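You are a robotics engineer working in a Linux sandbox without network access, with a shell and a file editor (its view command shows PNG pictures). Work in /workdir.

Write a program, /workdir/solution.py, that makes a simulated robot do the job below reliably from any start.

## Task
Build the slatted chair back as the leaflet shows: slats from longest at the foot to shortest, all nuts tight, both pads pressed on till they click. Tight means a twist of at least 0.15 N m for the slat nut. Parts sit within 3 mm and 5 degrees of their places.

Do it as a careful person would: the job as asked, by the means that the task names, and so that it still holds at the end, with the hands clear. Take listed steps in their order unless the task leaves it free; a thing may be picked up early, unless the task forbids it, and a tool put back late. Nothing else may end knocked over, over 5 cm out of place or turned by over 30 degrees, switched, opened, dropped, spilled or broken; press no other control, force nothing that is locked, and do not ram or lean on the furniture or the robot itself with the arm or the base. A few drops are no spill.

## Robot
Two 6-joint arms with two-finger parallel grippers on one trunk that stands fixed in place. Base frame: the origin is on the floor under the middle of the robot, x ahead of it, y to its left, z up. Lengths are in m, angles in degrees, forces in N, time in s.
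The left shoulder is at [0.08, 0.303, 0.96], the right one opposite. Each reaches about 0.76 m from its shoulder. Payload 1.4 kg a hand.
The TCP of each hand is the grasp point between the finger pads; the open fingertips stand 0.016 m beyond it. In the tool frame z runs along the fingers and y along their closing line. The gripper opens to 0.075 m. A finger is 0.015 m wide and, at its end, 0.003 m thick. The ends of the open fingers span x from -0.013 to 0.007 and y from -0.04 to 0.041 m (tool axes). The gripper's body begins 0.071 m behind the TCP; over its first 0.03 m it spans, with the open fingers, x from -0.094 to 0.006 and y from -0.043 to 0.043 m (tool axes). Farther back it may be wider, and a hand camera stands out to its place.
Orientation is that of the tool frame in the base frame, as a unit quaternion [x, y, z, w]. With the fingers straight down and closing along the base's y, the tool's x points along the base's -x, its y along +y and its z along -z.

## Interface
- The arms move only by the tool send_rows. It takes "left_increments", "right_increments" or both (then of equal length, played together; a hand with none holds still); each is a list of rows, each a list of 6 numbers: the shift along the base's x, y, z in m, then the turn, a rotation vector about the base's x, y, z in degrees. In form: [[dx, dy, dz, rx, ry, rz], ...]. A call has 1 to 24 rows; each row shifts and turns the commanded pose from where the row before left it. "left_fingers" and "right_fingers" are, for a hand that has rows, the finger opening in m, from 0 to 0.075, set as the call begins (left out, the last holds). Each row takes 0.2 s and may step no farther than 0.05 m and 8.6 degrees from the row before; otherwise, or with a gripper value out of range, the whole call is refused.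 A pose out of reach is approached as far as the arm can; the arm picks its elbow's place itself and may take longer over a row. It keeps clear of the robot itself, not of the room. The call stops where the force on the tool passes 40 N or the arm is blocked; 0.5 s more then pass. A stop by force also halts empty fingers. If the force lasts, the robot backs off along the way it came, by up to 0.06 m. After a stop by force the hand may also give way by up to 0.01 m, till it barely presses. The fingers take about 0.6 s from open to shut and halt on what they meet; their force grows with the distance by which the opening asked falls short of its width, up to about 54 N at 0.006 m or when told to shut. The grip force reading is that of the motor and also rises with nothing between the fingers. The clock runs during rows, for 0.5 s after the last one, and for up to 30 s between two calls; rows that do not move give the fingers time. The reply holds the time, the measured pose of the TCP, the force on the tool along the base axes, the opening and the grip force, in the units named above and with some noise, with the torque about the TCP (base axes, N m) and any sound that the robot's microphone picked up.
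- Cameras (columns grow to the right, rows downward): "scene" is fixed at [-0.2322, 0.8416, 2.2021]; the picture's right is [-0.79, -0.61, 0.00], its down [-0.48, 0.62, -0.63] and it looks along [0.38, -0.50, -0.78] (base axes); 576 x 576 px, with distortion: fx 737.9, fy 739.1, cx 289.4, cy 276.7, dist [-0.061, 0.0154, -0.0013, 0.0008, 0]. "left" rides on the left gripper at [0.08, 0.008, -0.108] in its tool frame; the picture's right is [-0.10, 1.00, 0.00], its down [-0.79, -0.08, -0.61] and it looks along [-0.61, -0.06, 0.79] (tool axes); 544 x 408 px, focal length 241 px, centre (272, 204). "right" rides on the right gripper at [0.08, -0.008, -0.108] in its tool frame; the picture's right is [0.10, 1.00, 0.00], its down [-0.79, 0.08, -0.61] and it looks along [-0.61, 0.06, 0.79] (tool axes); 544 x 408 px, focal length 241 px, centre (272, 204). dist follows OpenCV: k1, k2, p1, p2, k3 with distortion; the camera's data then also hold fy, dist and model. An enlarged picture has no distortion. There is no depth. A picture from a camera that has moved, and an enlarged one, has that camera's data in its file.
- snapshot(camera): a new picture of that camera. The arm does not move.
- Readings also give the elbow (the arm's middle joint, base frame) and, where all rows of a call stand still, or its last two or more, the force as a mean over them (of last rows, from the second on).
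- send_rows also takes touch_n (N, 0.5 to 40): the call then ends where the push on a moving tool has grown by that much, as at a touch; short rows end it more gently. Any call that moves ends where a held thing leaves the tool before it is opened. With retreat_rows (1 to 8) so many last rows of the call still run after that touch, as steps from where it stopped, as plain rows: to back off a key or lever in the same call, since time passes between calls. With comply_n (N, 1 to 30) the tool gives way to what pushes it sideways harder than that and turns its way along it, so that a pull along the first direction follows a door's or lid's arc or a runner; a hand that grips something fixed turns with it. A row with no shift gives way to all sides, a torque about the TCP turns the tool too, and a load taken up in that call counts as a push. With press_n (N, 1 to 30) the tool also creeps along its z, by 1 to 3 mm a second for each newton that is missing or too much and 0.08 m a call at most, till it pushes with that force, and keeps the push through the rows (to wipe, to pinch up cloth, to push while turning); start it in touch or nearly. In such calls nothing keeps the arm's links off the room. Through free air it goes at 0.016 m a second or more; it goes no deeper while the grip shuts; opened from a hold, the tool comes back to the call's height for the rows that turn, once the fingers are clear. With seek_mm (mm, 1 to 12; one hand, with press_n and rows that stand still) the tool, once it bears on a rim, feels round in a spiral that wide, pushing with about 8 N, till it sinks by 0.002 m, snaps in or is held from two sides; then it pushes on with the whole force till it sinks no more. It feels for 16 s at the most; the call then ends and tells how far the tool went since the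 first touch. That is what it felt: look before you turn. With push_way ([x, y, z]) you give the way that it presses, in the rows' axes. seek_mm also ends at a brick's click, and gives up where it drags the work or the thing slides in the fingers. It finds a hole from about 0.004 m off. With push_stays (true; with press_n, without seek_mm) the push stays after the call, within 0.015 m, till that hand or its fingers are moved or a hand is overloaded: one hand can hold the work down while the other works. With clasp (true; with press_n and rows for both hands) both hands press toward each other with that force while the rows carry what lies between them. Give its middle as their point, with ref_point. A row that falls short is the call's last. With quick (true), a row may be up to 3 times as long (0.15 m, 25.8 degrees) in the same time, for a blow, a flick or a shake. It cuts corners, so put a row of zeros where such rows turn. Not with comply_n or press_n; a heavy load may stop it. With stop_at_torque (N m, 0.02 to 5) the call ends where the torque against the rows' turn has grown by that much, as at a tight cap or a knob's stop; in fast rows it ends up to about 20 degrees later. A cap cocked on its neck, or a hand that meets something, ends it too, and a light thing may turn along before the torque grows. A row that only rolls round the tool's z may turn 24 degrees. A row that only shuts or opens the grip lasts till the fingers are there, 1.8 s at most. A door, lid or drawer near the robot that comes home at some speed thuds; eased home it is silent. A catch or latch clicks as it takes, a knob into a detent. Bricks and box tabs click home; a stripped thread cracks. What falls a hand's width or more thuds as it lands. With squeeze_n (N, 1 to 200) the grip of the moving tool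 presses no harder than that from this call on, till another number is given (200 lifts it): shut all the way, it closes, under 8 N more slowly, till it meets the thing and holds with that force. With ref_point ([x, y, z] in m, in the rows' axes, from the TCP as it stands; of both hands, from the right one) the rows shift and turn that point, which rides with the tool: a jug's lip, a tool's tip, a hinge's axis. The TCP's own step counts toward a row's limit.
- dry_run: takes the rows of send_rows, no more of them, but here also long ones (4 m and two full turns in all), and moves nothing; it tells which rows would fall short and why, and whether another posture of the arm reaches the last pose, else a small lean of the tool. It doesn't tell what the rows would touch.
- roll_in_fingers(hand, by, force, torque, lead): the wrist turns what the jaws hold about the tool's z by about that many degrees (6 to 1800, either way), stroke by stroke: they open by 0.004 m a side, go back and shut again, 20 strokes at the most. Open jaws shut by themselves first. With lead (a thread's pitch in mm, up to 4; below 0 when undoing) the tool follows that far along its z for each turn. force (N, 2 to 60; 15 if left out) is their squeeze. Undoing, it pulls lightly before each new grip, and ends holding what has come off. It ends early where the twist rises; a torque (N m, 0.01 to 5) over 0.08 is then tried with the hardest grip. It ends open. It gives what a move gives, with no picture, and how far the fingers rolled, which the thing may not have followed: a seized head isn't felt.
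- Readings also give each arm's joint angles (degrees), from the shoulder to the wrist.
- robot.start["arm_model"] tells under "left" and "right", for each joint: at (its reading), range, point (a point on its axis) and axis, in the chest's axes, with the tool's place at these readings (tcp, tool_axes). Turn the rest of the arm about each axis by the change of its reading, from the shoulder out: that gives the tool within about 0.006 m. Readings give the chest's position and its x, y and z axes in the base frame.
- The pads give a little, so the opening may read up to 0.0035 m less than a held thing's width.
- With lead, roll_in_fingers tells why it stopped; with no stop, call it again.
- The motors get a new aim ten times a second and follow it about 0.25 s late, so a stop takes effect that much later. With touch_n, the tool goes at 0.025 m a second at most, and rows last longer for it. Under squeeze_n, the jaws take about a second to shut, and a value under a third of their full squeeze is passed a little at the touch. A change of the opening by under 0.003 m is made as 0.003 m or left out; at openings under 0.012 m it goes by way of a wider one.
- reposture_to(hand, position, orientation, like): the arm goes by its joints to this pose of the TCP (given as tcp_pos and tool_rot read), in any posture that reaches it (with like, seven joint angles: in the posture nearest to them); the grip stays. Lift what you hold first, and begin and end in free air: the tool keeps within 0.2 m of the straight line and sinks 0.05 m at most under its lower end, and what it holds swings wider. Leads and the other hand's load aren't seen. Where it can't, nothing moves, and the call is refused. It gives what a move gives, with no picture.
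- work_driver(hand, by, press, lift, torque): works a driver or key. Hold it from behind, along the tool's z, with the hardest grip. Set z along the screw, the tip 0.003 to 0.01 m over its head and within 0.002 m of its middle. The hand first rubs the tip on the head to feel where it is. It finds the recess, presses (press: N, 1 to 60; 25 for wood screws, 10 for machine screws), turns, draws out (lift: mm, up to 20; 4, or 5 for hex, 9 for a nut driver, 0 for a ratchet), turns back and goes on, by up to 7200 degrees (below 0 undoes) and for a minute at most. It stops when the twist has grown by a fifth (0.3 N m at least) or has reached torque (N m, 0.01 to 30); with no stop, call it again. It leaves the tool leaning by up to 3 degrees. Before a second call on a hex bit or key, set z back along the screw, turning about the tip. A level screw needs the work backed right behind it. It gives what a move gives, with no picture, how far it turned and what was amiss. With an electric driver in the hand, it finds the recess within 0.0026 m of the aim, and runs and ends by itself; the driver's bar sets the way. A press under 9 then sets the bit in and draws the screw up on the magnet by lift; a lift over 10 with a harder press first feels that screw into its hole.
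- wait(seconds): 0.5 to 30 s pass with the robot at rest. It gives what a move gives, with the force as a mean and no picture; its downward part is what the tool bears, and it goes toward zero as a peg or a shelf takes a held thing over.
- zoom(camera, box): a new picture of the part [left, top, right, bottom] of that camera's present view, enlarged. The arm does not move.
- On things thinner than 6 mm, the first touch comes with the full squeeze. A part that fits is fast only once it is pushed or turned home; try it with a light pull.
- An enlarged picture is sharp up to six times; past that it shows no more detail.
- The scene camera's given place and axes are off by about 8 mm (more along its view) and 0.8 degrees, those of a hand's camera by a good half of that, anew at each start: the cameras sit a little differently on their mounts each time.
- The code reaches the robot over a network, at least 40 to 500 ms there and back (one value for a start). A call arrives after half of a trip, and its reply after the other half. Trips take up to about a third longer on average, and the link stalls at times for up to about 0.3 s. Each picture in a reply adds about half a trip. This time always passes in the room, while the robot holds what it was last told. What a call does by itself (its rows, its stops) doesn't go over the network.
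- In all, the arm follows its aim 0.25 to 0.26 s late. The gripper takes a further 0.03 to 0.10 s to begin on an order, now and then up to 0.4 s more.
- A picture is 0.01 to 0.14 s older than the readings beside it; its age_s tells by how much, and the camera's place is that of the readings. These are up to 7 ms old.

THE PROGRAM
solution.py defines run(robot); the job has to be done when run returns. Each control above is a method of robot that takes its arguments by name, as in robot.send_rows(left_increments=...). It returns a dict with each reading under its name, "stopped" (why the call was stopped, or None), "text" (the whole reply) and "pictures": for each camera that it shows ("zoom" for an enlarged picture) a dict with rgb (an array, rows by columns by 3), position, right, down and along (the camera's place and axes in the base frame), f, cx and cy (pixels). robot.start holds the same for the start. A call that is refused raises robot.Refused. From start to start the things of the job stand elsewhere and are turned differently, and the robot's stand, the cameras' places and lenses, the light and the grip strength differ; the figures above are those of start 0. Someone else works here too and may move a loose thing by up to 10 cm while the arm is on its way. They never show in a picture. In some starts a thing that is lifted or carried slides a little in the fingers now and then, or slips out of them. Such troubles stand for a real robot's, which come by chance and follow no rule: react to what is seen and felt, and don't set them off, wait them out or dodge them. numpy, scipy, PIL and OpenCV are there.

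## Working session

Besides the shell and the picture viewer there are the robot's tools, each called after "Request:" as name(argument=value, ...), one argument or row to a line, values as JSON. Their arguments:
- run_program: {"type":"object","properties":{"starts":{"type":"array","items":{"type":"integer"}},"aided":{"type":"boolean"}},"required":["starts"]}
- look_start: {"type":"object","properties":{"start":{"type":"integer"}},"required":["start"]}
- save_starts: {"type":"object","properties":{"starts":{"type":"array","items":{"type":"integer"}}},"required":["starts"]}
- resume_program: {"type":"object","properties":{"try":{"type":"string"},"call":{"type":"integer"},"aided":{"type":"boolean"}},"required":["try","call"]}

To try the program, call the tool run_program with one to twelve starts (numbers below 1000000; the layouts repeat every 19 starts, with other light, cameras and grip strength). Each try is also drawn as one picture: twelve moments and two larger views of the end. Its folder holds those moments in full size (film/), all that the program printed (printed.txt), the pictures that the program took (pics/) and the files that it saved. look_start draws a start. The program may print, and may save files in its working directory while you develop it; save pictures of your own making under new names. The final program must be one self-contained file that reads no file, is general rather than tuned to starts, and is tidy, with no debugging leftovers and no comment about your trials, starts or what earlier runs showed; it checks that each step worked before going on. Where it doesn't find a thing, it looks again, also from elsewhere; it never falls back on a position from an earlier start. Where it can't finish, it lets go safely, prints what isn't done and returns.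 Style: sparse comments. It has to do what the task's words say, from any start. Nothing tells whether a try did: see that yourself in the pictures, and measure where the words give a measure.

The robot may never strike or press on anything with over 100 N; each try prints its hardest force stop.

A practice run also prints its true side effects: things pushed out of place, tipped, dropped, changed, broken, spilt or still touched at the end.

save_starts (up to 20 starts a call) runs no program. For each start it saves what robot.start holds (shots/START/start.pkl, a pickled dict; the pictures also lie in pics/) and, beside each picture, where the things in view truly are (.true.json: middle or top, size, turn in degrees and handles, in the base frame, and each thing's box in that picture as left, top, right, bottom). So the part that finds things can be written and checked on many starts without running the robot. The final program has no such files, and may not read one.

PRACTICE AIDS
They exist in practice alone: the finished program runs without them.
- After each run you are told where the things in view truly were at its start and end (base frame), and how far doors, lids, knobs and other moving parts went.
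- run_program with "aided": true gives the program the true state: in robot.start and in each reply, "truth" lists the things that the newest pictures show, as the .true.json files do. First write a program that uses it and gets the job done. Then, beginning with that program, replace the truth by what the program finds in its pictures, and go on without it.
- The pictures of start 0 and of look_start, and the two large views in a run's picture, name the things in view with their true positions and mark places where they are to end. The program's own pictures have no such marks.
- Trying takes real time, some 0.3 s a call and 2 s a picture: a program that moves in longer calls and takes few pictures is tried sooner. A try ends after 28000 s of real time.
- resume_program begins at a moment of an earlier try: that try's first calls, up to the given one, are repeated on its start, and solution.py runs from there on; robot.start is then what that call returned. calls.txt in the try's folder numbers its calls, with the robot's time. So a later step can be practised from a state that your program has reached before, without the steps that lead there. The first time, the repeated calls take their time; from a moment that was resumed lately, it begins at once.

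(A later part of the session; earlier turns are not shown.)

```bash
cd /workdir && cat src/c_vision.py src/d_arm.py
```

```text
def ramp(x, a, b):
    return np.clip((x - a) / (b - a), 0, 1)


class View:
    """One picture, with the camera's true pose as far as it is known."""

    def __init__(self, picture, arm):
        self.rgb = np.asarray(picture['rgb']).astype(np.float32)
        self.f, self.centre = picture['f'], np.array([picture['cx'], picture['cy']]) - .5
        self.size = np.array(self.rgb.shape[1::-1])
        self.smooth = cv2.GaussianBlur(np.sqrt(self.rgb + 4), (0, 0), .8)
        self.T, self.q, self.play = arm.camera(), arm.q, arm.play
        self.cover(arm.eye, arm.width, arm.eye_doubt)
        self.sort_colours(arm.wood)

    def cover(self, eye, width, margin):
        """Mask the gripper's body and, unless margin is None, its fingers."""
        self.mask = np.zeros(self.rgb.shape[:2], np.uint8)
        for rings in finger_pieces(width) if margin is not None else []:
            outline = cv2.convexHull(self.project(move(inv(eye), np.vstack(rings) * MM)).round().astype(np.int32))
            cv2.fillConvexPoly(self.mask, outline, 1)
            cv2.polylines(self.mask, [outline], True, 1, int(2 * margin * self.f / 130 + 3))
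        self.mask[max(0, int(self.centre[1] + .33 * self.f)):] = 1

    def sort_colours(self, wood):
        """Rate each pixel against the table's colour, which is about wood."""
        logs = np.log(cv2.GaussianBlur(self.rgb, (0, 0), .7) + 4)
        tint = np.dstack([logs[..., 2] - logs[..., 0], logs[..., 1] - logs[..., 0], logs[..., 1]])
        bright = tint[(self.mask == 0) & (tint[..., 2] > np.percentile(tint[..., 2], 50))]
        for width in (.2, .1):
            like = bright[(np.abs(bright[:, :2] - wood[:2]) < width).all(1)]
            if len(like) > 3000:
                wood = np.median(like, 0)
        self.wood = wood
        cool, green, light = np.moveaxis(tint - wood, 2, 0)
        teal = ramp(green, .14, .22) * ramp(green - cool / 3, .05, .11) * ramp(cool - green, .45, .3) * ramp(cool - green, -.15, -.03)
        board, rough = ramp(cool, -.18, -.3), cv2.morphologyEx(light, cv2.MORPH_GRADIENT, np.ones((5, 5)))
        self.colour = {
            'teal': teal,
            'grey': ramp(cool, .1, .22) * ramp(green - .5 * cool, .2, .1) * ramp(cool, .75, .6) * ramp(light, -1, -.7) * (1 - teal),
            'black': ramp(light, -.6, -1.1) * ramp(cool, -.3, -.1) * ramp(green, .5, .35),
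            'board': board,
            'bare board': board * ramp(rough, .22, .14),
            'brass': ramp(cool, -.55, -.8),
            'table': ramp(np.abs(cool), .25, .15) * ramp(green, .2, .1) * ramp(light, -1.8, -1.4)}

    def project(self, P):
        return self.f * P[..., :2] / np.maximum(P[..., 2:], 1e-3) + self.centre

    def free(self, uv, margin=3):
        inside = ((uv >= margin) & (uv < self.size - 1 - margin)).all(-1)
        ij = np.clip(uv, 0, self.size - 1).round().astype(int)
        return inside & (self.mask[ij[..., 1], ij[..., 0]] == 0)

    def shows(self, P):
        """Whether the world points P are all in sight, and from well above."""
        return self.free(self.project(move(inv(self.T), P))).all() and unit(self.T[:3, 3] - P.mean(0))[2] > .65

    def sample(self, uv, image=None):
        uv = uv.astype(np.float32)
        return cv2.remap(self.smooth if image is None else image, uv[..., 0], uv[..., 1], cv2.INTER_LINEAR,
                         borderMode=cv2.BORDER_REPLICATE)

    def probe(self, colour, P, ignored=0):
        """How much the world points P have this colour, and which of them are in sight."""
        uv = self.project(move(inv(self.T), P))
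        value = self.sample(uv.reshape(-1, uv.shape[-2], 2), self.colour[colour] * (1 - ignored))
        return value.reshape(uv.shape[:-1]), self.free(uv, 1)

    def paint(self, layers):
        """An image in which each of the shapes, at its pose, has its value; later ones cover earlier ones."""
        image = np.zeros_like(self.mask)
        for shape, T, value in layers:
            for corners in shape.corners:
                ahead = move(inv(self.T) @ T, corners)
                ahead[:, 2] = np.maximum(ahead[:, 2], .01)
                cv2.fillConvexPoly(image, cv2.convexHull(self.project(ahead).round().astype(np.int32)), int(value))
        return image

    @staticmethod
    def strength(step):
        grey = step.mean(-1)
        return np.sqrt(grey ** 2 + 3 * ((step - grey[..., None]) ** 2).sum(-1))

    def steps_across(self, uv, normal, reach, keep=4):
        """The strongest steps in colour along each normal: their offsets in pixels and their strengths."""
        line = uv[:, None] + np.arange(-reach - 1, reach + 2)[:, None] * normal[:, None]
        along = normal[:, None, ::-1] * [1, -1]
        colours = sum(self.sample(line + t * along) for t in (-1.5, 0, 1.5)) / 3
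        g = self.strength(colours[:, 2:] - colours[:, :-2]) * self.free(line[:, 1:-1], 1)
        before, here, after = g[:, :-2], g[:, 1:-1], g[:, 2:]
        peak = np.where((here >= before) & (here > after) & (before > 0) & (after > 0), here, 0)
        fine = np.clip(.5 * (before - after) / np.minimum(before - 2 * here + after, -1e-6), -.5, .5)
        k = np.argsort(-peak, 1)[:, :keep]
        return k + 1 - reach + np.take_along_axis(fine, k, 1), np.take_along_axis(peak, k, 1)

    def hidden(self, P, others, grow=1):
        hidden = np.zeros(len(P), bool)
        for shape, T in others:
            hidden[~hidden] = shape.hides(move(inv(T), self.T[:3, 3]), move(inv(T), P[~hidden]), grow)
        return hidden

    def edges(self, shape, T, others=()):
        """The edge points in sight of a shape at T: their indices, pixels, normals and pixels per mm."""
        C = inv(self.T) @ T
        i = np.where(shape.visible(inv(C)[:3, 3]))[0]
        P = move(C, shape.P[i])
        uv, scale = self.project(P), self.f * MM / np.maximum(P[:, 2], .02)
        along = self.project(P + shape.D[i] @ C[:3, :3].T * MM) - uv
        ok = self.free(uv) & (P[:, 2] > .02) & (np.linalg.norm(along, axis=1) > .2 * scale)
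        ok[ok] = ~self.hidden(move(T, shape.P[i[ok]]), others)
        return i[ok], uv[ok], unit(along[ok])[:, ::-1] * [1, -1], scale[ok]


@dataclass
class Fit:
    T: np.ndarray
    information: np.ndarray
    score: float
    count: int


def fit(views, shape, T, prior, others=(), reaches=(3, 2, 1)):
    """Lay a shape's edges onto the pictures, starting from the pose T, whose covariance is prior."""
    guess, weight = T, np.linalg.inv(prior)
    for reach in reaches:
        found = []
        for view in views:
            i, uv, normal, scale = view.edges(shape, T, others)
            if len(i) > 2:
                offset, g = view.steps_across(uv, normal, int(min(60, 3 + 1.3 * reach * scale.max())))
                g = g ** 2 / (g ** 2 + .25 ** 2) * np.sqrt(g / (g.max(1, keepdims=True) + 1e-6))
                found.append((view, i, normal, (uv * normal).sum(1)[:, None] + offset, g, scale))
        if not found:
            return Fit(guess, np.zeros((6, 6)), 0, 0)
        for width in reach * np.array([.6, .5, .4, .35, .3, .25]):
            H, b, hits = np.zeros((6, 6)), np.zeros(6), []
            for view, i, normal, target, g, scale in found:
                world = move(T, shape.P[i])
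                P = move(inv(view.T), world)
                miss = target - (view.project(P) * normal).sum(1)[:, None]
                w = g * np.exp(-.5 * (miss / np.hypot(width * scale, .6)[:, None]) ** 2)
                w /= w.sum(1, keepdims=True) + .15
                G = np.c_[normal, -(normal * P[:, :2]).sum(1) / P[:, 2]] * (view.f / P[:, 2:]) @ view.T[:3, :3].T
                J = np.c_[G, np.cross(world - T[:3, 3], G)]
                trust = .25 / (np.hypot(.15 * scale, .4) ** 2 + (.3 * width * scale) ** 2)
                H += (J.T * (trust * w.sum(1))) @ J
                b += J.T @ (trust * (w * miss).sum(1))
                hits.append(w.sum(1)[shape.kind[i] != Shape.FAINT])
            T = nudge(T, np.linalg.solve(H + weight, b - weight @ gap(T, guess)))
    hits = np.concatenate(hits)
    return Fit(T, H, hits.sum() / max(len(hits), 1), len(hits))


def slide(view, shape, poses, reach, others=()):
    """Slide each pose across the picture by up to reach mm onto the edges there; best first."""
    found = []
    for T in poses:
        i, uv, normal, scale = view.edges(shape, T, others)
        if len(i) < 12:
            continue
        some = np.linspace(0, len(i) - 1, min(len(i), 160)).astype(int)
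        scale = np.median(scale)
        pitch = max(1., .6 * scale, reach * scale / 16)
        span = int(reach * scale / pitch) + 1
        shifts = np.mgrid[-span:span + 1, -span:span + 1].reshape(2, -1).T * pitch
        uv, step = uv[some] + shifts[:, None], max(1.2, .8 * pitch) * normal[some]
        g = view.strength(view.sample(uv + step) - view.sample(uv - step)) ** 2
        score = np.where(view.free(uv, 1), g / (g + .8 ** 2), .2).mean(1)
        found.append((score.max(), pose(p=view.T[:3, :2] @ shifts[np.argmax(score)] * MM / scale) @ T))
    return [T for _, T in sorted(found, key=lambda entry: -entry[0])]


def colour_shares(view, kind, poses, others=()):
    """For each pose and each group of probes, how well the colours agree; nan where the group is out of sight."""
    poses, shares = np.array(poses), []
    for points, wanted in kind.shape.probes:
        P = points @ poses[:, :3, :3].transpose(0, 2, 1) + poses[:, None, :3, 3]
        value, seen = view.probe(kind.colour, P)
        seen &= ~view.hidden(P.reshape(-1, 3), others).reshape(seen.shape)
        share = ((1 - np.abs(value - wanted)) * seen).sum(1) / np.maximum(seen.sum(1), 1)
        shares.append(np.where(seen.sum(1) > 1, share + .15 * (1 - wanted), np.nan))
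    return np.array(shares).T


def colour_match(view, kind, T, others=(), unseen=.7):
    return np.nan_to_num(colour_shares(view, kind, [T], others), nan=unseen).min()


def colours_agree(views, kind, T, others, unseen):
    """Whether a part at T has its colours; one that is not flat also has to show its brass where it should."""
    if slope(T) < 15:
        return colour_match(views[0], kind, T, others, unseen) > .6
    brass = move(T, kind.shape.brass)
    brass = brass[~views[-1].hidden(brass, [(kind.shape, T), *others], -.3)]
    return (colour_shares(views[0], kind, [T], others)[0, 0] > .5
            and (len(brass) < 8 or views[-1].probe('brass', brass)[0].sum() > 1))


def along_sight(view, T, rise):
    """The pose T moved along its line of sight until it is rise mm higher."""
    ray = (T - view.T)[:3, 3]
    return pose(p=ray / ray[2] * rise * MM) @ T


def centred(view, kind, T):
    """Slide a slat over its patch of colour until its hole and its ends agree."""
    poses = [along_sight(view, T, rise) @ turn(z=yaw) for rise in (0, 6, -6, -13, -20) for yaw in (0, -3, 3)]
    shifts = [shift(along, across) for along in range(-60, 61, 3) for across in (-8, -4, 0, 4, 8)]
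    poses = np.array([U @ S for U in poses for S in shifts])
    scores = np.nan_to_num(colour_shares(view, kind, poses)).sum(1)
    best = poses[scores > scores.max() - .05]
    return best[np.argmin(np.linalg.norm(best[:, :3, 3] - np.median(best[:, :3, 3], 0), axis=1))]


def patches(view, kind, table, most, ignored=0):
    """Poses on the table at which a patch of the right colour and outline lies."""
    cell = 2 if kind.size[0] < 100 else 3
    grid = np.mgrid[160:760:cell, -800:800:cell] * MM
    value, seen = view.probe(kind.colour, np.dstack([*grid, np.full(grid[0].shape, table + kind.middle * MM)]), ignored)
    value, seen = value * seen, seen.astype(np.float32)
    half = int(norm(kind.size) / 2 + 14) // cell
    x, y = np.mgrid[-half:half + 1, -half:half + 1] * cell
    scores, yaws = [], np.arange(0, min(kind.period, 180), 45 if kind.size[0] < 40 else 15 if kind.size[0] < 100 else 4)
    for yaw in yaws * DEG:
        beyond = np.maximum(np.abs(x * np.cos(yaw) + y * np.sin(yaw)) - kind.size[0] / 2,
                            np.abs(y * np.cos(yaw) - x * np.sin(yaw)) - kind.size[1] / 2)
        means = []
        for zone in (beyond < -2, (beyond > 5) & (beyond < 13)):
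            kernel = zone.astype(np.float32) / zone.sum()
            means.append(cv2.filter2D(value, -1, kernel) / np.maximum(cv2.filter2D(seen, -1, kernel), .7))
        scores.append(means[0] - means[1])
    reached = (np.hypot(grid[0] - .06, np.abs(grid[1]) - .3) < .64) & (grid[0] > .2)
    best, which, poses = np.max(scores, 0) * reached, np.argmax(scores, 0), []
    while len(poses) < most and best.max() > .25:
        i, j = np.unravel_index(np.argmax(best), best.shape)
        poses.append(pose(p=[*grid[:, i, j], table + kind.rest * MM]) @ turn(z=yaws[which[i, j]]))
        apart = move(inv(poses[-1]), np.dstack([*grid, grid[0]]))[..., :2] / MM
        best[(np.abs(apart) < .75 * np.array(kind.size)).all(2)] = 0
    return poses


class Trouble(Exception):
    """A step did not work."""


class Chain:
    """The arm as its motors read it."""

    def __init__(self, start, hand):
        model, chest = start['arm_model'][hand], np.round(start['chest position'], 3)
        self.used = [j for j, axis in enumerate(model['axis']) if np.any(axis)]
        self.at = np.radians(model['at'])[self.used]
        self.low, self.high = np.radians(model['range'])[self.used].T
        self.point = np.array(model['point'])[self.used] + chest
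        self.axis = unit(np.array(model['axis'])[self.used])
        self.tool = pose(Rotation.from_matrix(np.array(model['tool_axes']).T).as_matrix(), model['tcp'] + chest)

    def forward(self, q, jacobian=False):
        R, t, points, axes = np.eye(3), np.zeros(3), [], []
        for p, a, angle in zip(self.point, self.axis, q - self.at):
            points.append(R @ p + t)
            axes.append(R @ a)
            R = R @ rot(a * angle)
            t = points[-1] - R @ p
        T = pose(R, t) @ self.tool
        return (T, np.c_[np.cross(axes, T[:3, 3] - points), axes].T) if jacobian else T

    def solve(self, T, q):
        for k in range(20):
            F, J = self.forward(q, True)
            e = gap(T, F)
            if np.abs(e).max() < 1e-6:
                return q
            d = J.T @ np.linalg.solve(J @ J.T + 1e-7 * np.eye(6), e)
            q = q + d * min(1, .6 / np.abs(d).max())
            if q[2] < 20 * DEG and k > 4:
                break
            q[2] = max(q[2], 20 * DEG)
        return None


class Arm:
    BASE, JOINTS, MOUNT, SLACK = (slice(k, k + 6) for k in range(0, 24, 6))
    USUAL = np.r_[np.zeros(18), np.array([.12, 0, 0, 0, .12, .12]) * DEG]
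    SPREAD = np.r_[[8 * MM] * 3, [1 * DEG] * 3, [2.5 * DEG] * 6, [5 * MM] * 3, [.6 * DEG] * 3,
                   np.array([.06, .02, .02, .03, .06, .06]) * DEG]

    def __init__(self, link, name):
        self.link, self.name, self.chain = link, name, Chain(link.reply, name)
        self.side = 1 if name == 'left' else -1
        self.mount = shift(80, 8 * self.side, -108) @ turn(z=5.6 * self.side) @ turn(y=-37.74) @ turn(z=90)
        self.eye, self.eye_doubt = self.mount.copy(), 8
        self.errors, self.wood = self.USUAL.copy(), np.array([-.25, -.07, 5.])
        self.q, self.aim = self.chain.at.copy(), self.chain.at.copy()
        self.play, self.way = np.zeros(6), np.zeros(6)
        self.bias, self.lag = np.zeros(6), np.array([.27, 1.1, .6, .55, .55, .5]) * DEG
        self.doubt = np.tile(np.diag([.3, .25]) ** 2, (6, 1, 1))
        self.kick = np.full((2, 6), .2 * DEG)
        self.held = self.grip = self.first_grip = None
        self.astray = True
        self.read(link.reply)

    def read(self, reply):
        def value(key):
            return np.array(reply[f'{self.name}_{key}'])
        q = np.radians(value('joint angles'))[self.chain.used]
        F, J = self.chain.forward(q, True)
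        W = np.repeat([.1 * MM, .05 * DEG], 3) ** -2.
        miss = gap(pose(Rotation.from_quat(value('tool_rot')).as_matrix(), value('tcp_pos')), F)
        q += np.linalg.solve((J.T * W) @ J + np.eye(6) / (.06 * DEG) ** 2, J.T @ (W * miss))
        self.q, self.play = q, np.clip(self.play + (q - self.q) / (.12 * DEG), -1, 1)
        self.width = float(value('gripper_width')) / MM
        self.force = np.array(reply.get(f'{self.name}_mean force', value('ft_force')))
        self.torque = value('torque')[2]

    def camera(self, q=None, play=None, errors=None):
        q, play = (self.q, self.play) if q is None else (q, play)
        x = self.errors if errors is None else errors
        flange = self.chain.forward(q + x[self.JOINTS] - x[self.SLACK] * play)
        return nudge(np.eye(4), x[self.BASE]) @ flange @ self.mount @ nudge(np.eye(4), x[self.MOUNT])

    def tool(self, q=None):
        return self.camera(q, self.play) @ inv(self.eye)

    def joints(self, T, near=None, margin=0):
        """The motor angles that truly put the tool at T; None if it is out of reach."""
        x, chain = self.errors, self.chain
        flange = inv(nudge(np.eye(4), x[self.BASE])) @ T @ self.eye @ inv(self.mount @ nudge(np.eye(4), x[self.MOUNT]))
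        offset = x[self.JOINTS] - x[self.SLACK] * self.play
        if near is None:
            dx, dy = (flange @ shift(z=-200))[:2, 3] - chain.point[0, :2]
            swing = np.arctan2(dy, dx) / DEG
            roll = (heading(flange @ turn(y=180)) - swing + 180) % 360 - 180
            if abs(roll) > 135 or np.hypot(dx, dy) > .6:
                return None
            near = np.radians([-swing * self.side, 45, 75, 60, 90, roll * self.side])
        q = chain.solve(flange, near + offset)
        if q is None:
            return None
        q -= offset
        x, y, z = (chain.forward(q) @ shift(-38, 0, -86))[:3, 3]
        from_trunk = norm(np.maximum([x - .11, abs(y) - .41, z - .865], 0)) / MM
        low, high = np.maximum(chain.low / DEG + 1.5, [-90, -24, 27, -90, 0, -180]), np.minimum(chain.high / DEG - 1.5, 154)
        room = np.minimum(q / DEG - low, high - q / DEG) / [1, 1, 2, 1, 1, 1]
        return q if room.min() > margin and from_trunk > 130 + 2 * margin else None

    def effort(self, T, margin):
        """How awkward it is to hold the tool at T."""
        q = self.joints(T, margin=margin) if -.48 < T[2, 0] < .3 and abs(T[2, 1]) < .35 else None
        return np.inf if q is None else (q[5] / (130 * DEG)) ** 2 + (max(0, 55 - q[2] / DEG) / 25) ** 2

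    def picture(self, call, **arguments):
        pictures = self.link.ask(call, camera=self.name, **arguments)['pictures']
        return View(pictures['zoom' if call == 'zoom' else self.name], self)

    def snapshot(self):
        view = self.picture('snapshot')
        self.wood = view.wood
        return view

    def zoom(self, wide, point, radius):
        P = move(inv(self.camera()), point)
        half = wide.size * np.clip(radius * MM * wide.f / max(P[2], .02) / wide.size[1], 1 / 12, 1 / 2.5)
        middle = np.clip(wide.project(P), half, wide.size - half)
        return self.picture('zoom', box=[int(v) for v in np.r_[middle - half, middle + half]])

    def look(self, point, radius):
        wide = self.snapshot()
        return [wide, self.zoom(wide, point, radius)]

    def send(self, aims, fingers=None, **options):
        aims = np.clip(aims, self.chain.low + DEG, self.chain.high - DEG)
        frames = [self.chain.forward(q) for q in [self.aim, *aims]]
        rows = [(gap(B, A) / np.repeat([1, DEG], 3)).tolist() for A, B in itertools.pairwise(frames)]
        if fingers is not None:
            options[f'{self.name}_fingers'] = float(np.clip(fingers * MM, 0, .075))
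        reply = self.link.call('send_rows', **{f'{self.name}_increments': rows}, **options)
        arrived = not reply['stopped'] and 'out of reach' not in reply['text']
        self.aim = aims[-1] if arrived else self.q + self.bias
        self.astray |= not arrived
        if 'now the measured one' in reply['text']:
            for arm in self.link.arms:
                arm.aim, arm.astray = arm.q, True
        return arrived

    def rest(self, rows=3, **options):
        return self.send([self.aim] * rows, **options)

    def steps(self, a, b, mm):
        e = gap(self.chain.forward(b), self.chain.forward(a))
        size = max(norm(e[:3]) / MM, norm(e[3:]) / DEG * 5, np.abs(b - a).max() / DEG * 3.5)
        n = max(1, int(np.ceil(size / mm)))
        return [a + (b - a) * (k + 1) / n for k in range(n)]

    def follow(self, path, speed=38, still=3, free=True, wait=0, **options):
        """Run through the joint angles of path, aiming beyond them by as much as friction holds each joint back."""
        aims, last = [self.aim] + [self.q + self.bias] * wait, self.q
        for q in path:
            moving = np.abs(q - last) > .03 * DEG
            self.way = np.where(moving, np.sign(q - last), self.way)
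            ahead = self.bias + self.lag * self.way * np.where(moving, 1, .6)
            if np.abs(last + ahead - aims[-1]).max() > .6 * DEG:
                aims += self.steps(aims[-1], last + ahead, 38)
            aims += self.steps(aims[-1], q + ahead, speed)
            before, last = last, q
        aims = aims[1:] + aims[-1:] * still
        if not all(self.send(part, **options) for part in np.array_split(aims, (len(aims) + 23) // 24)):
            return False
        if free and still > 1 and not self.astray:
            self.learn(before)
        return True

    def learn(self, before):
        """Update each joint's friction and sag from where it came to rest."""
        for j in np.where((self.q - before) * self.way > .1 * DEG)[0]:
            h, P = np.array([1, self.way[j]]), self.doubt[j] + np.diag([.04, .015]) ** 2
            miss, variance = self.aim[j] - self.q[j] - self.bias[j] - self.lag[j] * self.way[j], h @ P @ h + .2 ** 2
            gain = P @ h / variance * ((miss / DEG) ** 2 < 9 * variance)
            self.doubt[j] = P - np.outer(gain, h @ P)
            self.bias[j] = np.clip(self.bias[j] + gain[0] * miss, -.45 * DEG, .45 * DEG)
            self.lag[j] = np.clip(self.lag[j] + gain[1] * miss, .1 * DEG, 3 * DEG)

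    def reset(self):
        """Give the robot a known aim again; only in free air."""
        aim, like = self.q + self.bias, np.zeros(7)
        T, like[self.chain.used] = self.chain.forward(aim), aim / DEG
        self.link.call('reposture_to', hand=self.name, position=T[:3, 3].tolist(), like=like.tolist(),
                       orientation=Rotation.from_matrix(T[:3, :3]).as_quat().tolist())
        self.aim, self.astray = aim, False

    def line(self, start, T):
        """Joint angles along the straight line from the angles start to the pose T."""
        end = self.joints(T)
        if end is None:
            raise Trouble(f'the {self.name} hand does not reach')
        first, path = self.tool(start), []
        n = int(max(norm(T[:3, 3] - first[:3, 3]) / .075, np.abs(end - start).max() / (21 * DEG))) + 1
        for t in np.arange(1, n) / n:
            q = start + t * (end - start)
            straight = self.joints(pose(self.tool(q)[:3, :3], first[:3, 3] + t * (T - first)[:3, 3]), q)
            path.append(q if straight is None else straight)
        return path + [end]

    def go(self, *poses, **options):
        path = [self.q]
        for T in poses:
            path += self.line(path[-1], T)
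        return self.follow(path[1:], **options)

    def jacobian(self, grip):
        here = self.tool() @ grip
        return np.array([gap(self.tool(self.q + 1e-3 * d) @ grip, here) for d in np.eye(6)]).T / 1e-3

    def pulse(self, step, start):
        """Turn joints by less than friction allows in a steady move, with a brief pull."""
        way, before, centre = np.sign(step), self.q, np.r_[start[:3], self.q[3:]] + self.bias
        j = (way > 0).astype(int), np.arange(6)
        self.way = np.zeros(6)
        self.send([centre + way * (self.lag + self.kick[j]) + 2.5 * step, centre])
        self.kick[j] = np.minimum(self.kick[j] + np.clip(way * (step - self.q + before), -.15 * DEG, .2 * DEG), 1.2 * DEG)

    def land(self, T, grip, beyond=3, within=.22):
        """Aim with the wrist, then lower the point grip of the tool through T with the shoulder alone."""
        start = self.q
        for tolerance in within + np.linspace(0, .28, 10):
            e, J = gap(T, self.tool() @ grip), self.jacobian(grip)
            miss, step = e - J[:, 1] * e[2] / J[2, 1], np.zeros(6)
            square = abs(miss[5]) < 4 * within * DEG
            if (square and norm(miss[:2]) < tolerance * MM) or np.abs(self.q - start)[3:5].max() > 3 * DEG:
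                break
            axes, joints = ([0, 1, 2], [1, 3, 4]) if square else ([0, 1, 2, 5], [1, 3, 4, 5])
            step[joints] = np.linalg.solve(J[np.ix_(axes, joints)], e[axes])
            step[1] = 0
            self.pulse(np.clip(step, -.8 * DEG, .8 * DEG) * (np.abs(step) > .04 * DEG), start)
        self.way = np.zeros(6)
        self.follow([self.q + np.eye(6)[1] * (e[2] - beyond * MM) / J[2, 1]], speed=2.5, still=2, free=False)

    def settle(self, T, within):
        """Make up for what the last move fell short of the tool pose T."""
        if norm((self.tool() - T)[:3, 3]) > 1.5 * within * MM:
            self.land(T, np.eye(4), 0, within)
        last = np.inf
        for _ in range(7):
            short = (self.tool() - T)[2, 3]
            if short < 1.5 * within * MM or self.force[2] > 6:
                break
            at_rest, last = last - short < .5 * MM, short
            self.send([self.aim - np.eye(6)[1] * at_rest * .7 * short / self.jacobian(np.eye(4))[2, 1]] * 3)

    def press(self, newtons, until_click=False):
        """Push straight down, harder and harder, until the hand bears with this force."""
        while self.force[2] < newtons and not (until_click and self.link.clicks):
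            deeper = self.joints(shift(z=-np.clip(newtons - self.force[2], 4, 9)) @ self.tool(self.aim), self.aim)
            if deeper is None or (self.tool() - self.tool(deeper))[2, 3] > .12:
                return
            if not self.send(self.steps(self.aim, deeper, 4.6) + [deeper] * 2):
                raise Trouble(f'the {self.name} arm was stopped while it pressed')


class Link:
    def __init__(self, robot):
        self.robot, self.reply, self.clicks = robot, robot.start, 0
        self.arms = [Arm(self, name) for name in ('left', 'right')]

    def ask(self, name, **arguments):
        try:
            reply = getattr(self.robot, name)(**arguments)
        except self.robot.Refused as refusal:
            raise Trouble(f'the robot refused: {refusal}') from refusal
        self.clicks += len(re.findall('heard:.*(snap|click)', reply['text']))
        return reply

    def call(self, name, **arguments):
        self.reply = self.ask(name, **arguments)
        for arm in self.arms:
            arm.read(self.reply)
        return self.reply
```

```bash
cd /workdir && cat src/e_parts.py src/f_job.py
```

```text
@dataclass(eq=False)
class Kind:
    """A sort of part; lengths in mm.

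    centre is the height at which it is gripped; middle and rest are the usual heights of its outline and its bottom
    above the table. It looks the same when turned by period, and may come to lie at one of its slopes.
    The fingers close along one of its yaws, at one of offsets along it, with their tips one of tips above its lowest point.
    """
    name: str
    shape: Shape
    colour: str
    size: tuple
    centre: float
    middle: float
    rest: float
    period: int
    slopes: tuple = ()
    squeeze: float = 200
    yaws: tuple = (0, 180)
    leans: tuple = (0,)
    tips: tuple = (2.5,)
    offsets: tuple = (0,)

    def width(self, grip):
        return self.size[int(abs(grip[1, 0]) < .7)]

    def tumbled(self, T):
        """The poses about T in which it may lie when it is not flat."""
        ways, spins = ((0, 180), (0,)) if self.size[0] > 100 else (range(0, 360, 30), (0, self.period / 2))
        return [T @ shift(z=self.centre) @ turn(z=way) @ turn(x=angle) @ turn(z=spin) @ shift(z=-self.centre)
                for angle in self.slopes for way in ways for spin in spins]

    def grips(self, T, table):
        """The ways to take it at T: a cost, the tool pose, and its pose in the tool frame once the fingers are shut."""
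        centred, floor = T @ shift(z=self.centre), self.shape.lowest(T)
        for yaw, lean, tips, offset in itertools.product(self.yaws, self.leans, self.tips, self.offsets):
            across = (T @ turn(z=yaw))[:3, 1]
            rise = np.arcsin(np.clip(across[2], -1, 1)) / DEG
            lean, way = np.clip(rise + lean, -18, 18), np.arctan2(-across[0], across[1]) / DEG
            if abs(lean - rise) > 25 or (tips < 0 and floor < table + 15 * MM):
                continue
            squared = nudge(centred, np.r_[0, 0, 0, turn(z=way)[:3, 0] * (lean - rise) * DEG]) @ shift(z=-self.centre)
            squared[2, 3] += max(0, floor - self.shape.lowest(squared))
            for tilt in TILTS:
                R = down(way, tilt, lean)
                dip = 6 * np.sin(abs(tilt) * DEG) + (self.width(inv(R) @ T) / 2 + 7) * np.sin(abs(lean) * DEG)
                depth = min(self.centre - tips, ((centred[2, 3] - floor) / MM - tips - dip) / -R[2, 2])
                tool = pose(p=(centred @ shift(offset))[:3, 3]) @ R @ shift(z=depth - 16)
                grip = inv(tool) @ squared
                cost = (tilt ** 2 + (180 - slope(grip)) ** 2) / 600 + abs(lean - rise) / 6 + abs(lean) / 12
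                yield cost + (tips - self.tips[0]) / 4 + abs(offset) / 6, tool, grip


TILTS = (0, 8, -8, 15, -16, 21, 27)
SPINE = Kind('spine', spine_shape(), 'grey', (363, 56), 8, 14, 0, 360, leans=(0, -5, 5), tips=(4,))
BUFFER = Kind('buffer', buffer_shape(), 'black', (36, 32), 6, 11, 3, 180, (25, 50, 90), 20, (0, 90, 180, 270))
NUT = Kind('nut', nut_shape(), 'grey', (25, 25), 9, 24, 13, 45, (25, 51, 90), 30, range(0, 360, 45), (0, -5, 5), (3.5,))
PAD = Kind('pad', pad_shape(), 'black', (74, 52), 15, 27, 9, 180, (20, 40), 30, leans=range(-15, 16, 3), tips=(3,))
SLATS = [Kind(f'{name} slat', slat_shape(length, keys), 'teal', (length, 40), 3.3, 32, 21, 180, (20, 40),
              tips=(-4, .7, 2.5), offsets=(0, -42, 42))
         for name, length, keys in (('extra long', 320, (-KEY_AT, KEY_AT)), ('long', 284, ()), ('medium', 248, ()),
                                    ('short', 212, ()))]


@dataclass(eq=False)
class Step:
    """One part and its seat on the spine, or on the part of the step base.

    The part meets its post travel mm above the seat and, until it is fastened, stands proud mm above it.
    rests are places on the spine where it can wait for a new grip; under is the step whose part it fastens.
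    """
    name: str
    kind: Kind
    seat: np.ndarray
    travel: float
    rests: list
    proud: int = 0
    base: 'Step' = None
    under: 'Step' = None


def leaflet():
    slat, nut, pad = BAR_TOP + BUFFER_HEIGHT, SLAT_TOP + 1, KEY_FOOT + 1

    def on_slats(places, out, rise, yaw):
        incline = (bow(out + 20) - bow(out - 20)) / 40 / DEG
        return [shift(x, 0, SLAT_TOP) @ turn(z=90 * way) @ shift(out, 0, rise) @ turn(y=-incline) @ turn(z=yaw)
                for x in places for way in (-1, 1)]
    on_bar = [shift(x + 40, 0, BAR_TOP) @ turn(z=yaw) for x in POSTS[:3] for yaw in (0, 90)]
    on_foot = [shift(-161, 0, FOOT_TOP) @ turn(z=90)]
    across_slats = on_slats(POSTS[1:3] + 40, 43, 1, 90)
    buffers = [Step(f'buffer {k + 1}', BUFFER, shift(x, 0, BAR_TOP), POST_TOP - BAR_TOP, on_bar) for k, x in enumerate(POSTS)]
    slats = [Step(kind.name, kind, shift(x, 0, slat) @ turn(z=90), POST_TOP - slat, on_foot) for kind, x in zip(SLATS, POSTS)]
    nuts = [Step(f'nut {k + 1}', NUT, shift(x, 0, nut), STUD_TOP - nut, on_slats(POSTS[1:], 36, .2, 0), 6, under=slats[k])
            for k, x in enumerate(POSTS)]
    pads = [Step(f'pad {k + 1}', PAD, shift(x, 0, pad), KEY_TOP - pad, across_slats, 2, slats[0])
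            for k, x in enumerate((KEY_AT, -KEY_AT))]
    return buffers + slats + nuts + pads


def recognise(views, kind, T, reach, others=(), fresh=False):
    """The best fit of a part within about reach mm of T, or None; fresh if T comes from its colour alone."""
    long = kind.size[0] > 100

    def best_of(guesses, height, tilt):
        prior = spread(np.eye(3), np.array([reach, reach, height]), np.array([tilt, tilt, 10]))
        fits = [fit(views, kind.shape, guess, prior, others, (5, 3, 1.5, 1)) for guess in guesses]
        return max((f for f in fits if f.count > 60 and f.score > (.6 if long else .68)
                    and ((f.score > .72 and not fresh) or colours_agree(views, kind, f.T, others, .7 * (not fresh)))),
                   key=lambda f: f.score, default=None)
    yaws = range(0, kind.period, 15) if kind is NUT or (fresh and not long) else (-2, 0, 2) if fresh else (0,)
    guesses = [T] + slide(views[not long], kind.shape, [T @ turn(z=yaw) for yaw in yaws], reach, others)[:3]
    best = best_of(guesses, *((8, 2 if long else 8) if fresh else (4, 1 if long else 4)))
    if fresh and not (best and best.score > .8):
        tumbled = best_of(slide(views[not long], kind.shape, kind.tumbled(T), reach, others), 8, 10)
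        if tumbled and tumbled.score > (best.score + .03 if best else 0):
            best = tumbled
    if not best or slope(best.T) > (45 if kind is PAD else 20):
        return best
    up = shift(z=kind.centre)
    flat = along_sight(views[0], level(best.T @ up), ((T - best.T) @ up)[2, 3] / MM) @ inv(up)
    flat = fit(views, kind.shape, flat, spread(np.eye(3), np.array([reach, reach, 3]), np.array([.4, .4, 10])), others)
    return flat if flat.score > best.score - (.05 if kind is PAD else .025) else best


def find_spine(view, table):
    """The spine, wholly in sight anywhere in a wide picture, however wrong the camera's pose still is."""
    (inside, _), (outside, _) = SPINE.shape.probes

    def share(colour, points, poses):
        return np.prod(view.probe(colour, np.array([move(T, points) for T in poses])), 0).mean(1)
    guesses = [pose(p=(patch - view.T)[:3, 3] * far) @ patch @ shift(along, across) @ turn(z=yaw + end)
               for patch in patches(view, SPINE, table, 3) for far in np.arange(-.25, .16, .05)
               for along in range(-75, 76, 15) for across in (-10, 0, 10) for yaw in (-4, 0, 4) for end in (0, 180)]
    if not guesses:
        return None
    scores = share('grey', inside, guesses) + share('table', outside, guesses)
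    fits = [fit([view], SPINE.shape, guess, spread(np.eye(3), 20, 5), (), (10, 6, 4, 2, 1))
            for guess in slide(view, SPINE.shape, [guesses[k] for k in np.argsort(-scores)[:20]], 15)[:6]]
    fits = [f for f in fits if f.score > .55 and share('grey', inside, [f.T]) > .7
            and share('table', outside, [f.T]) > .55]
    return max(fits, key=lambda f: f.score, default=None)


class Calibration:
    """Finds the true kinematics of both arms, and the spine, from views of the spine."""

    def __init__(self, arms, spine):
        self.arms, self.spine, self.sights, self.misfits = arms, level(spine), [], []
        self.covariance = np.diag(np.r_[Arm.SPREAD, Arm.SPREAD, [.03] * 3, .1] ** 2)

    def add(self, arm, view, found):
        """Take in one view, unless it is at odds with all that is known so far."""
        sight = arm, view.q, view.play, inv(view.T) @ found.T
        noise = np.linalg.inv(found.information + np.eye(6)) + spread(np.eye(3), .5, .12)
        e, J = self.jacobian(*sight)
        if e @ np.linalg.solve(J @ self.covariance @ J.T + noise, e) < 15 ** 2:
            self.sights.append((*sight, np.linalg.cholesky(np.linalg.inv(noise)).T))
            for _ in range(3):
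                self.solve()

    def jacobian(self, arm, q, play, seen):
        """How the spine's place as seen, less its true place, changes with each unknown."""
        here, J, first = arm.camera(q, play) @ seen, np.zeros((6, 52)), 24 * self.arms.index(arm)
        for k, d in enumerate(np.eye(24) * 1e-5):
            J[:, first + k] = gap(arm.camera(q, play, arm.errors + d) @ seen, here) / 1e-5
        J[[0, 1, 2, 5], range(48, 52)] = -1
        return gap(here, self.spine), J

    def solve(self):
        prior = np.r_[Arm.SPREAD, Arm.SPREAD, [1] * 4] ** -2.
        pull = prior * np.r_[np.ravel([Arm.USUAL - arm.errors for arm in self.arms]), np.zeros(4)]
        terms = [(weight @ e, weight @ J) for *sight, weight in self.sights for e, J in [self.jacobian(*sight)]]
        self.misfits = np.zeros(len(terms))
        for scale in (64, 64, 32, 16, 8, 6, 4, 4):
            trust = 1 / (1 + (self.misfits / scale) ** 4)
            self.covariance = np.linalg.inv(np.diag(prior) + sum(t * J.T @ J for t, (_, J) in zip(trust, terms)))
            step = self.covariance @ (pull - sum(t * J.T @ e for t, (e, J) in zip(trust, terms)))
            self.misfits = np.array([norm(e + J @ step) for e, J in terms])
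        for k, arm in enumerate(self.arms):
            arm.errors = arm.errors + step[24 * k:24 * k + 24]
        self.spine = nudge(self.spine, np.r_[step[48:51], 0, 0, step[51]])

    def count(self, arm):
        """How many of this arm's views agree."""
        return sum(sight[0] is arm and misfit < 8 for sight, misfit in zip(self.sights, self.misfits))

    def doubt(self, arm, q):
        """Covariance of where the spine will be seen from the joint angles q."""
        _, J = self.jacobian(arm, q, arm.play, inv(arm.camera(q, arm.play)) @ self.spine)
        return J @ self.covariance @ J.T


def fit_fingers(arm, views):
    """Find the fingers in pictures that were all taken at the present opening."""
    eye = arm.mount @ nudge(np.eye(4), np.r_[0, 0, 0, arm.errors[Arm.MOUNT][3:]])
    for view in views:
        view.T = eye
        view.cover(eye, arm.width, None)
    shape, prior = fingers_shape(arm.width), spread(np.eye(3), 6, .3)
    guesses = slide(views[0], shape, [shift(*d * np.array([.6, 0, -.8])) for d in (-10, -5, 0, 5, 10)], 14)[:2]
    found = max((fit(views, shape, guess, prior, (), (4, 2, 1)) for guess in guesses), key=lambda f: f.score)
    if found.score < .5:
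        raise Trouble(f'the {arm.name} camera does not show its fingers')
    arm.eye, arm.eye_doubt = inv(found.T) @ eye, 1




CLEAR = 78


def outline(T, length, width):
    return move(T, ring(length, width, 1, 10, n=2) * MM)


class Bench:
    """Moves the hands over the table and keeps track of what stands on it."""

    def __init__(self, robot):
        self.link = Link(robot)
        self.arms = self.left, self.right = self.link.arms
        self.spine, self.origin, self.table, self.fitted = None, None, .74, {}
        self.lost, self.last_seen = False, None

    def things(self, but=None):
        """The spine and what is on it, as shapes with their poses."""
        parts = [(step.kind.shape, self.spine @ T) for step, T in self.fitted.items() if step is not but]
        return [(SPINE.shape, self.spine)] + parts

    def over_assembly(self, P):
        """Whether any of the world points P lies over the rectangle that the assembly spans."""
        corners = np.vstack([move(inv(self.spine) @ T, shape.P[::4])[:, :2] for shape, T in self.things()])
        P = move(inv(self.spine), P)[..., :2]
        return ((P > corners.min(0)) & (P < corners.max(0))).all(-1).any()

    def raised(self, arm, T):
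        """The tool pose T at a height where the hand and its load pass over everything, drawn in if need be."""
        lowest = (T @ shift(z=16))[2, 3] - 3 * MM
        if arm.held:
            lowest = min(lowest, (T @ arm.grip)[2, 3])
        clear = CLEAR + 12 * bool(arm.held) + 16 * any(step.kind is PAD for step in self.fitted)
        T = pose(p=UP * max(0, self.table + clear * MM - lowest)) @ T
        inward = unit(np.r_[arm.chain.point[0, :2] - T[:2, 3], 0])
        return next((U for d in range(0, 80, 4) if arm.joints(U := pose(p=inward * d * MM) @ T) is not None), T)

    def go(self, arm, *poses, **options):
        arrived = arm.go(*poses, **options)
        if arm.held and arm.width < arm.held.size[1] - 8:
            name, arm.held, self.last_seen = arm.held.name, None, arm.tool()[:2, 3]
            raise Trouble(f'the {name} slipped out of the {arm.name} hand')
        if not arrived:
            raise Trouble(f'the {arm.name} arm was stopped on its way')

    def rise(self, arm, still=0, **options):
        here = arm.tool()
        high, halfway = self.raised(arm, here), shift(z=18) @ here
        if high[2, 3] > here[2, 3] + 6 * MM:
            poses = [halfway, high] if high[2, 3] > halfway[2, 3] and arm.joints(halfway) is not None else [high]
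            self.go(arm, *poses, still=still, **options)
        if arm.astray:
            arm.reset()

    def travel(self, arm, T, still=5, **options):
        other = self.arms[arm is self.left]
        if norm((other.tool() - T)[:2, 3]) < .36 or other.tool()[1, 3] * other.side < .22:
            self.park(other)
        self.rise(arm)
        self.go(arm, self.raised(arm, T), still=still, **options)

    def park(self, arm):
        self.rise(arm)
        self.go(arm, pose(p=[.22, .58 * arm.side, np.clip(arm.tool()[2, 3], .88, .93)]) @ down(50 * arm.side), still=0)

    def look_over(self, arm, points, heights=(.17,), **options):
        """A wide picture from high up, with the points as clear of the fingers as can be; None if out of reach."""
        choices, middle = [], points.mean(0)
        for yaw, tilt, lean in itertools.product(range(-90, 91, 45), (0, 10, 20), (-8, 0, 8)):
            R = down(yaw, tilt, lean)
            eye = R @ arm.eye
            ray = eye[:3, :3] @ [0, -.42, 1]
            for height, back in itertools.product(heights, (0, .04, .08, .14)):
                p = middle - eye[:3, 3] + ray * (self.table + height + eye[2, 3] - middle[2]) / ray[2]
                T = pose(p=p + back * unit(np.r_[arm.chain.point[0, :2] - p[:2], 0])) @ R
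                P = move(inv(T @ arm.eye), points)
                worst = np.maximum(np.abs(P[:, 0]) / P[:, 2], np.abs(P[:, 1] / P[:, 2] + .44) / .34).max()
                choices.append((max(worst, .85) + abs(yaw) / 900 + abs(lean) / 200 + tilt / 400 + back + height, T))
        for _, T in sorted(choices, key=lambda choice: choice[0]):
            if T[0, 3] > .2 and arm.joints(T, margin=4) is not None:
                self.travel(arm, T, **options)
                return arm.snapshot()
        return None

    def search_spine(self, arm, **options):
        spots = [(.41, 0), (.48, .04), (.34, .04), (.41, -.1), (.41, .12), (.54, 0), (.27, 0)]
        places = [self.spine] * (self.spine is not None) + [pose(p=[*spot, self.table]) @ turn(z=90) for spot in spots]
        for place in places:
            view = self.look_over(arm, outline(place, 400, 130), **options)
            if found := view and find_spine(view, self.table):
                return view, found
        raise Trouble('the spine is not to be seen')

    def calibrate(self):
        self.park(self.left)
        self.park(self.right)
        calibration = None
        for arm in self.arms:
            arm.errors = Arm.USUAL.copy()
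        for arm in self.arms:
            view, found = self.search_spine(arm, fingers=40)
            calibration = calibration or Calibration(self.arms, found.T)
            calibration.add(arm, view, found)
            self.spine, self.table = calibration.spine, calibration.spine[2, 3]
            views, candidates = [], self.viewpoints(arm)
            while candidates and len(views) < 16 and calibration.count(arm) < 11:
                doubts = [calibration.doubt(arm, q) for q in candidates]
                k = int(np.argmax([np.linalg.slogdet(P + spread(np.eye(3), .5, .12))[1] for P in doubts]))
                self.go(arm, arm.tool(candidates.pop(k)), still=5)
                view, P = arm.snapshot(), doubts[k] + spread(np.eye(3), 1, .3)
                views.append(view)
                guess = slide(view, SPINE.shape, [calibration.spine], min(30, 3 * np.trace(P[:3, :3]) ** .5 / MM))
                found = fit([view], SPINE.shape, (guess or [calibration.spine])[0], 4 * P, (), (8, 5, 3, 2, 1))
                if found := found if found.score > .62 else find_spine(view, self.table):
                    calibration.add(arm, view, found)
            if calibration.count(arm) < 8:
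                raise Trouble('the views of the spine do not agree')
            fit_fingers(arm, [arm.zoom(view, (arm.tool() @ shift(z=4))[:3, 3], 30)] + views)
        self.spine, self.table = calibration.spine, calibration.spine[2, 3]
        self.origin = self.spine[:2, 3].copy()

    def viewpoints(self, arm):
        """Joint angles of many different poses from which the camera sees most of the spine."""
        random, found = np.random.default_rng(1), []
        landmarks = move(self.spine, np.c_[np.r_[POSTS, -160], np.zeros(5), np.full(5, 20)] * MM)
        for _ in range(4000):
            offset = random.uniform([-.2, -.12, .115], [.02, .3, .19]) * [1, arm.side, 1]
            T = pose(p=self.spine[:3, 3] + offset) @ down(*random.uniform([-110, -12, -10], [110, 28, 10]))
            P = move(inv(T @ arm.eye), landmarks)
            in_sight = (np.abs(P[:, 0]) < P[:, 2]) & (P[:, 1] > -.72 * P[:, 2]) & (P[:, 1] < 0)
            if in_sight.sum() > 3 and T[0, 3] > .22 and (q := arm.joints(T, margin=4)) is not None:
                found.append(q)
            if len(found) == 50:
                break
        return found

    def see_spine(self, arm, views, reaches=(4, 30), loose=(), but=None):
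        """Take the spine's pose afresh from these pictures: by its own edges, or else with all that is on it."""
        loose = list(loose) + ([(arm.held.shape, arm.tool() @ arm.grip)] if arm.held else [])
        whole = Group([(shape, inv(self.spine) @ T) for shape, T in self.things(but)])
        flat = pose(p=[*self.spine[:2, 3], self.table]) @ turn(z=heading(self.spine))
        ways = (SPINE.shape, self.things(but)[1:] + loose), (whole, loose)
        for reach, count, (shape, others) in itertools.product(reaches, (80, 40), ways):
            yaws = range(-9, 10, 3) if reach < 50 else range(-24, 25, 4)
            guesses = [flat] if reach < 5 else slide(views[0], shape, [flat @ turn(z=yaw) for yaw in yaws], reach, others)
            prior = spread(np.eye(3), np.array([reach, reach, 2]), np.array([.4, .4, reach / 4]))
            found = max((fit(views, shape, pose(p=[*T[:2, 3], self.table]) @ turn(z=heading(T)), prior, others,
                             (9,) * (reach > 50) + (5, 3, 1.5, 1)) for T in guesses[:3]), key=lambda f: f.score, default=None)
            if found and found.count > count and found.score > (.7 if count < 80 else .55 if reach < 5 else .62):
                self.spine, self.lost = found.T, False
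                return
        self.lost = True
        raise Trouble('the spine is not where it was')

    def see_grip(self, arm, views):
        """Take the held part's pose in the fingers afresh from these pictures."""
        kind, tool, found = arm.held, arm.tool(), None
        views, spins = views if kind in SLATS else views[-1:], (0, -15, 15) if kind is NUT else (0,)
        near = [arm.grip] + [shift(x, 0, z) @ arm.grip for x in (-4, 4) for z in (-5, 5) if kind is PAD]
        slid = [shift(x, 0, z) @ arm.first_grip for x in (-4, 4) for z in (0, 5, 10, 15)]
        swung = [shift(z=8) @ turn(roll, swing) @ shift(z=-8) @ arm.first_grip
                 for roll in range(-20, 21, 10) for swing in range(-36, 37, 6)]
        for grips in (near, slid, swung):
            reach, sway = (22, (6, 8)) if grips is swung else (8, (2, 1.5 if kind is PAD else 8))
            prior = spread(tool, np.array([4, .8, 4]), np.array([*sway, 10 if kind is NUT else 1.5]))
            guesses = [tool @ grip @ turn(z=spin) for grip in grips for spin in spins]
            guesses = guesses * (grips is not swung) + slide(views[-1], kind.shape, guesses, reach)[:reach // 5]
            best = max((fit(views, kind.shape, guess, prior, self.things(), (4, 2.5, 1.5, 1)) for guess in guesses or [found.T]),
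                       key=lambda f: f.score)
            found = best if not found or best.score > found.score + .03 else found
            if found.score > (.76 if kind is PAD else .68):
                break
        if found.score < .5:
            raise Trouble(f'the {kind.name} is not to be seen in the {arm.name} hand')
        spin = round(heading(inv(found.T) @ tool @ arm.grip) / kind.period) * kind.period
        arm.grip = inv(tool) @ found.T @ turn(z=spin)
```

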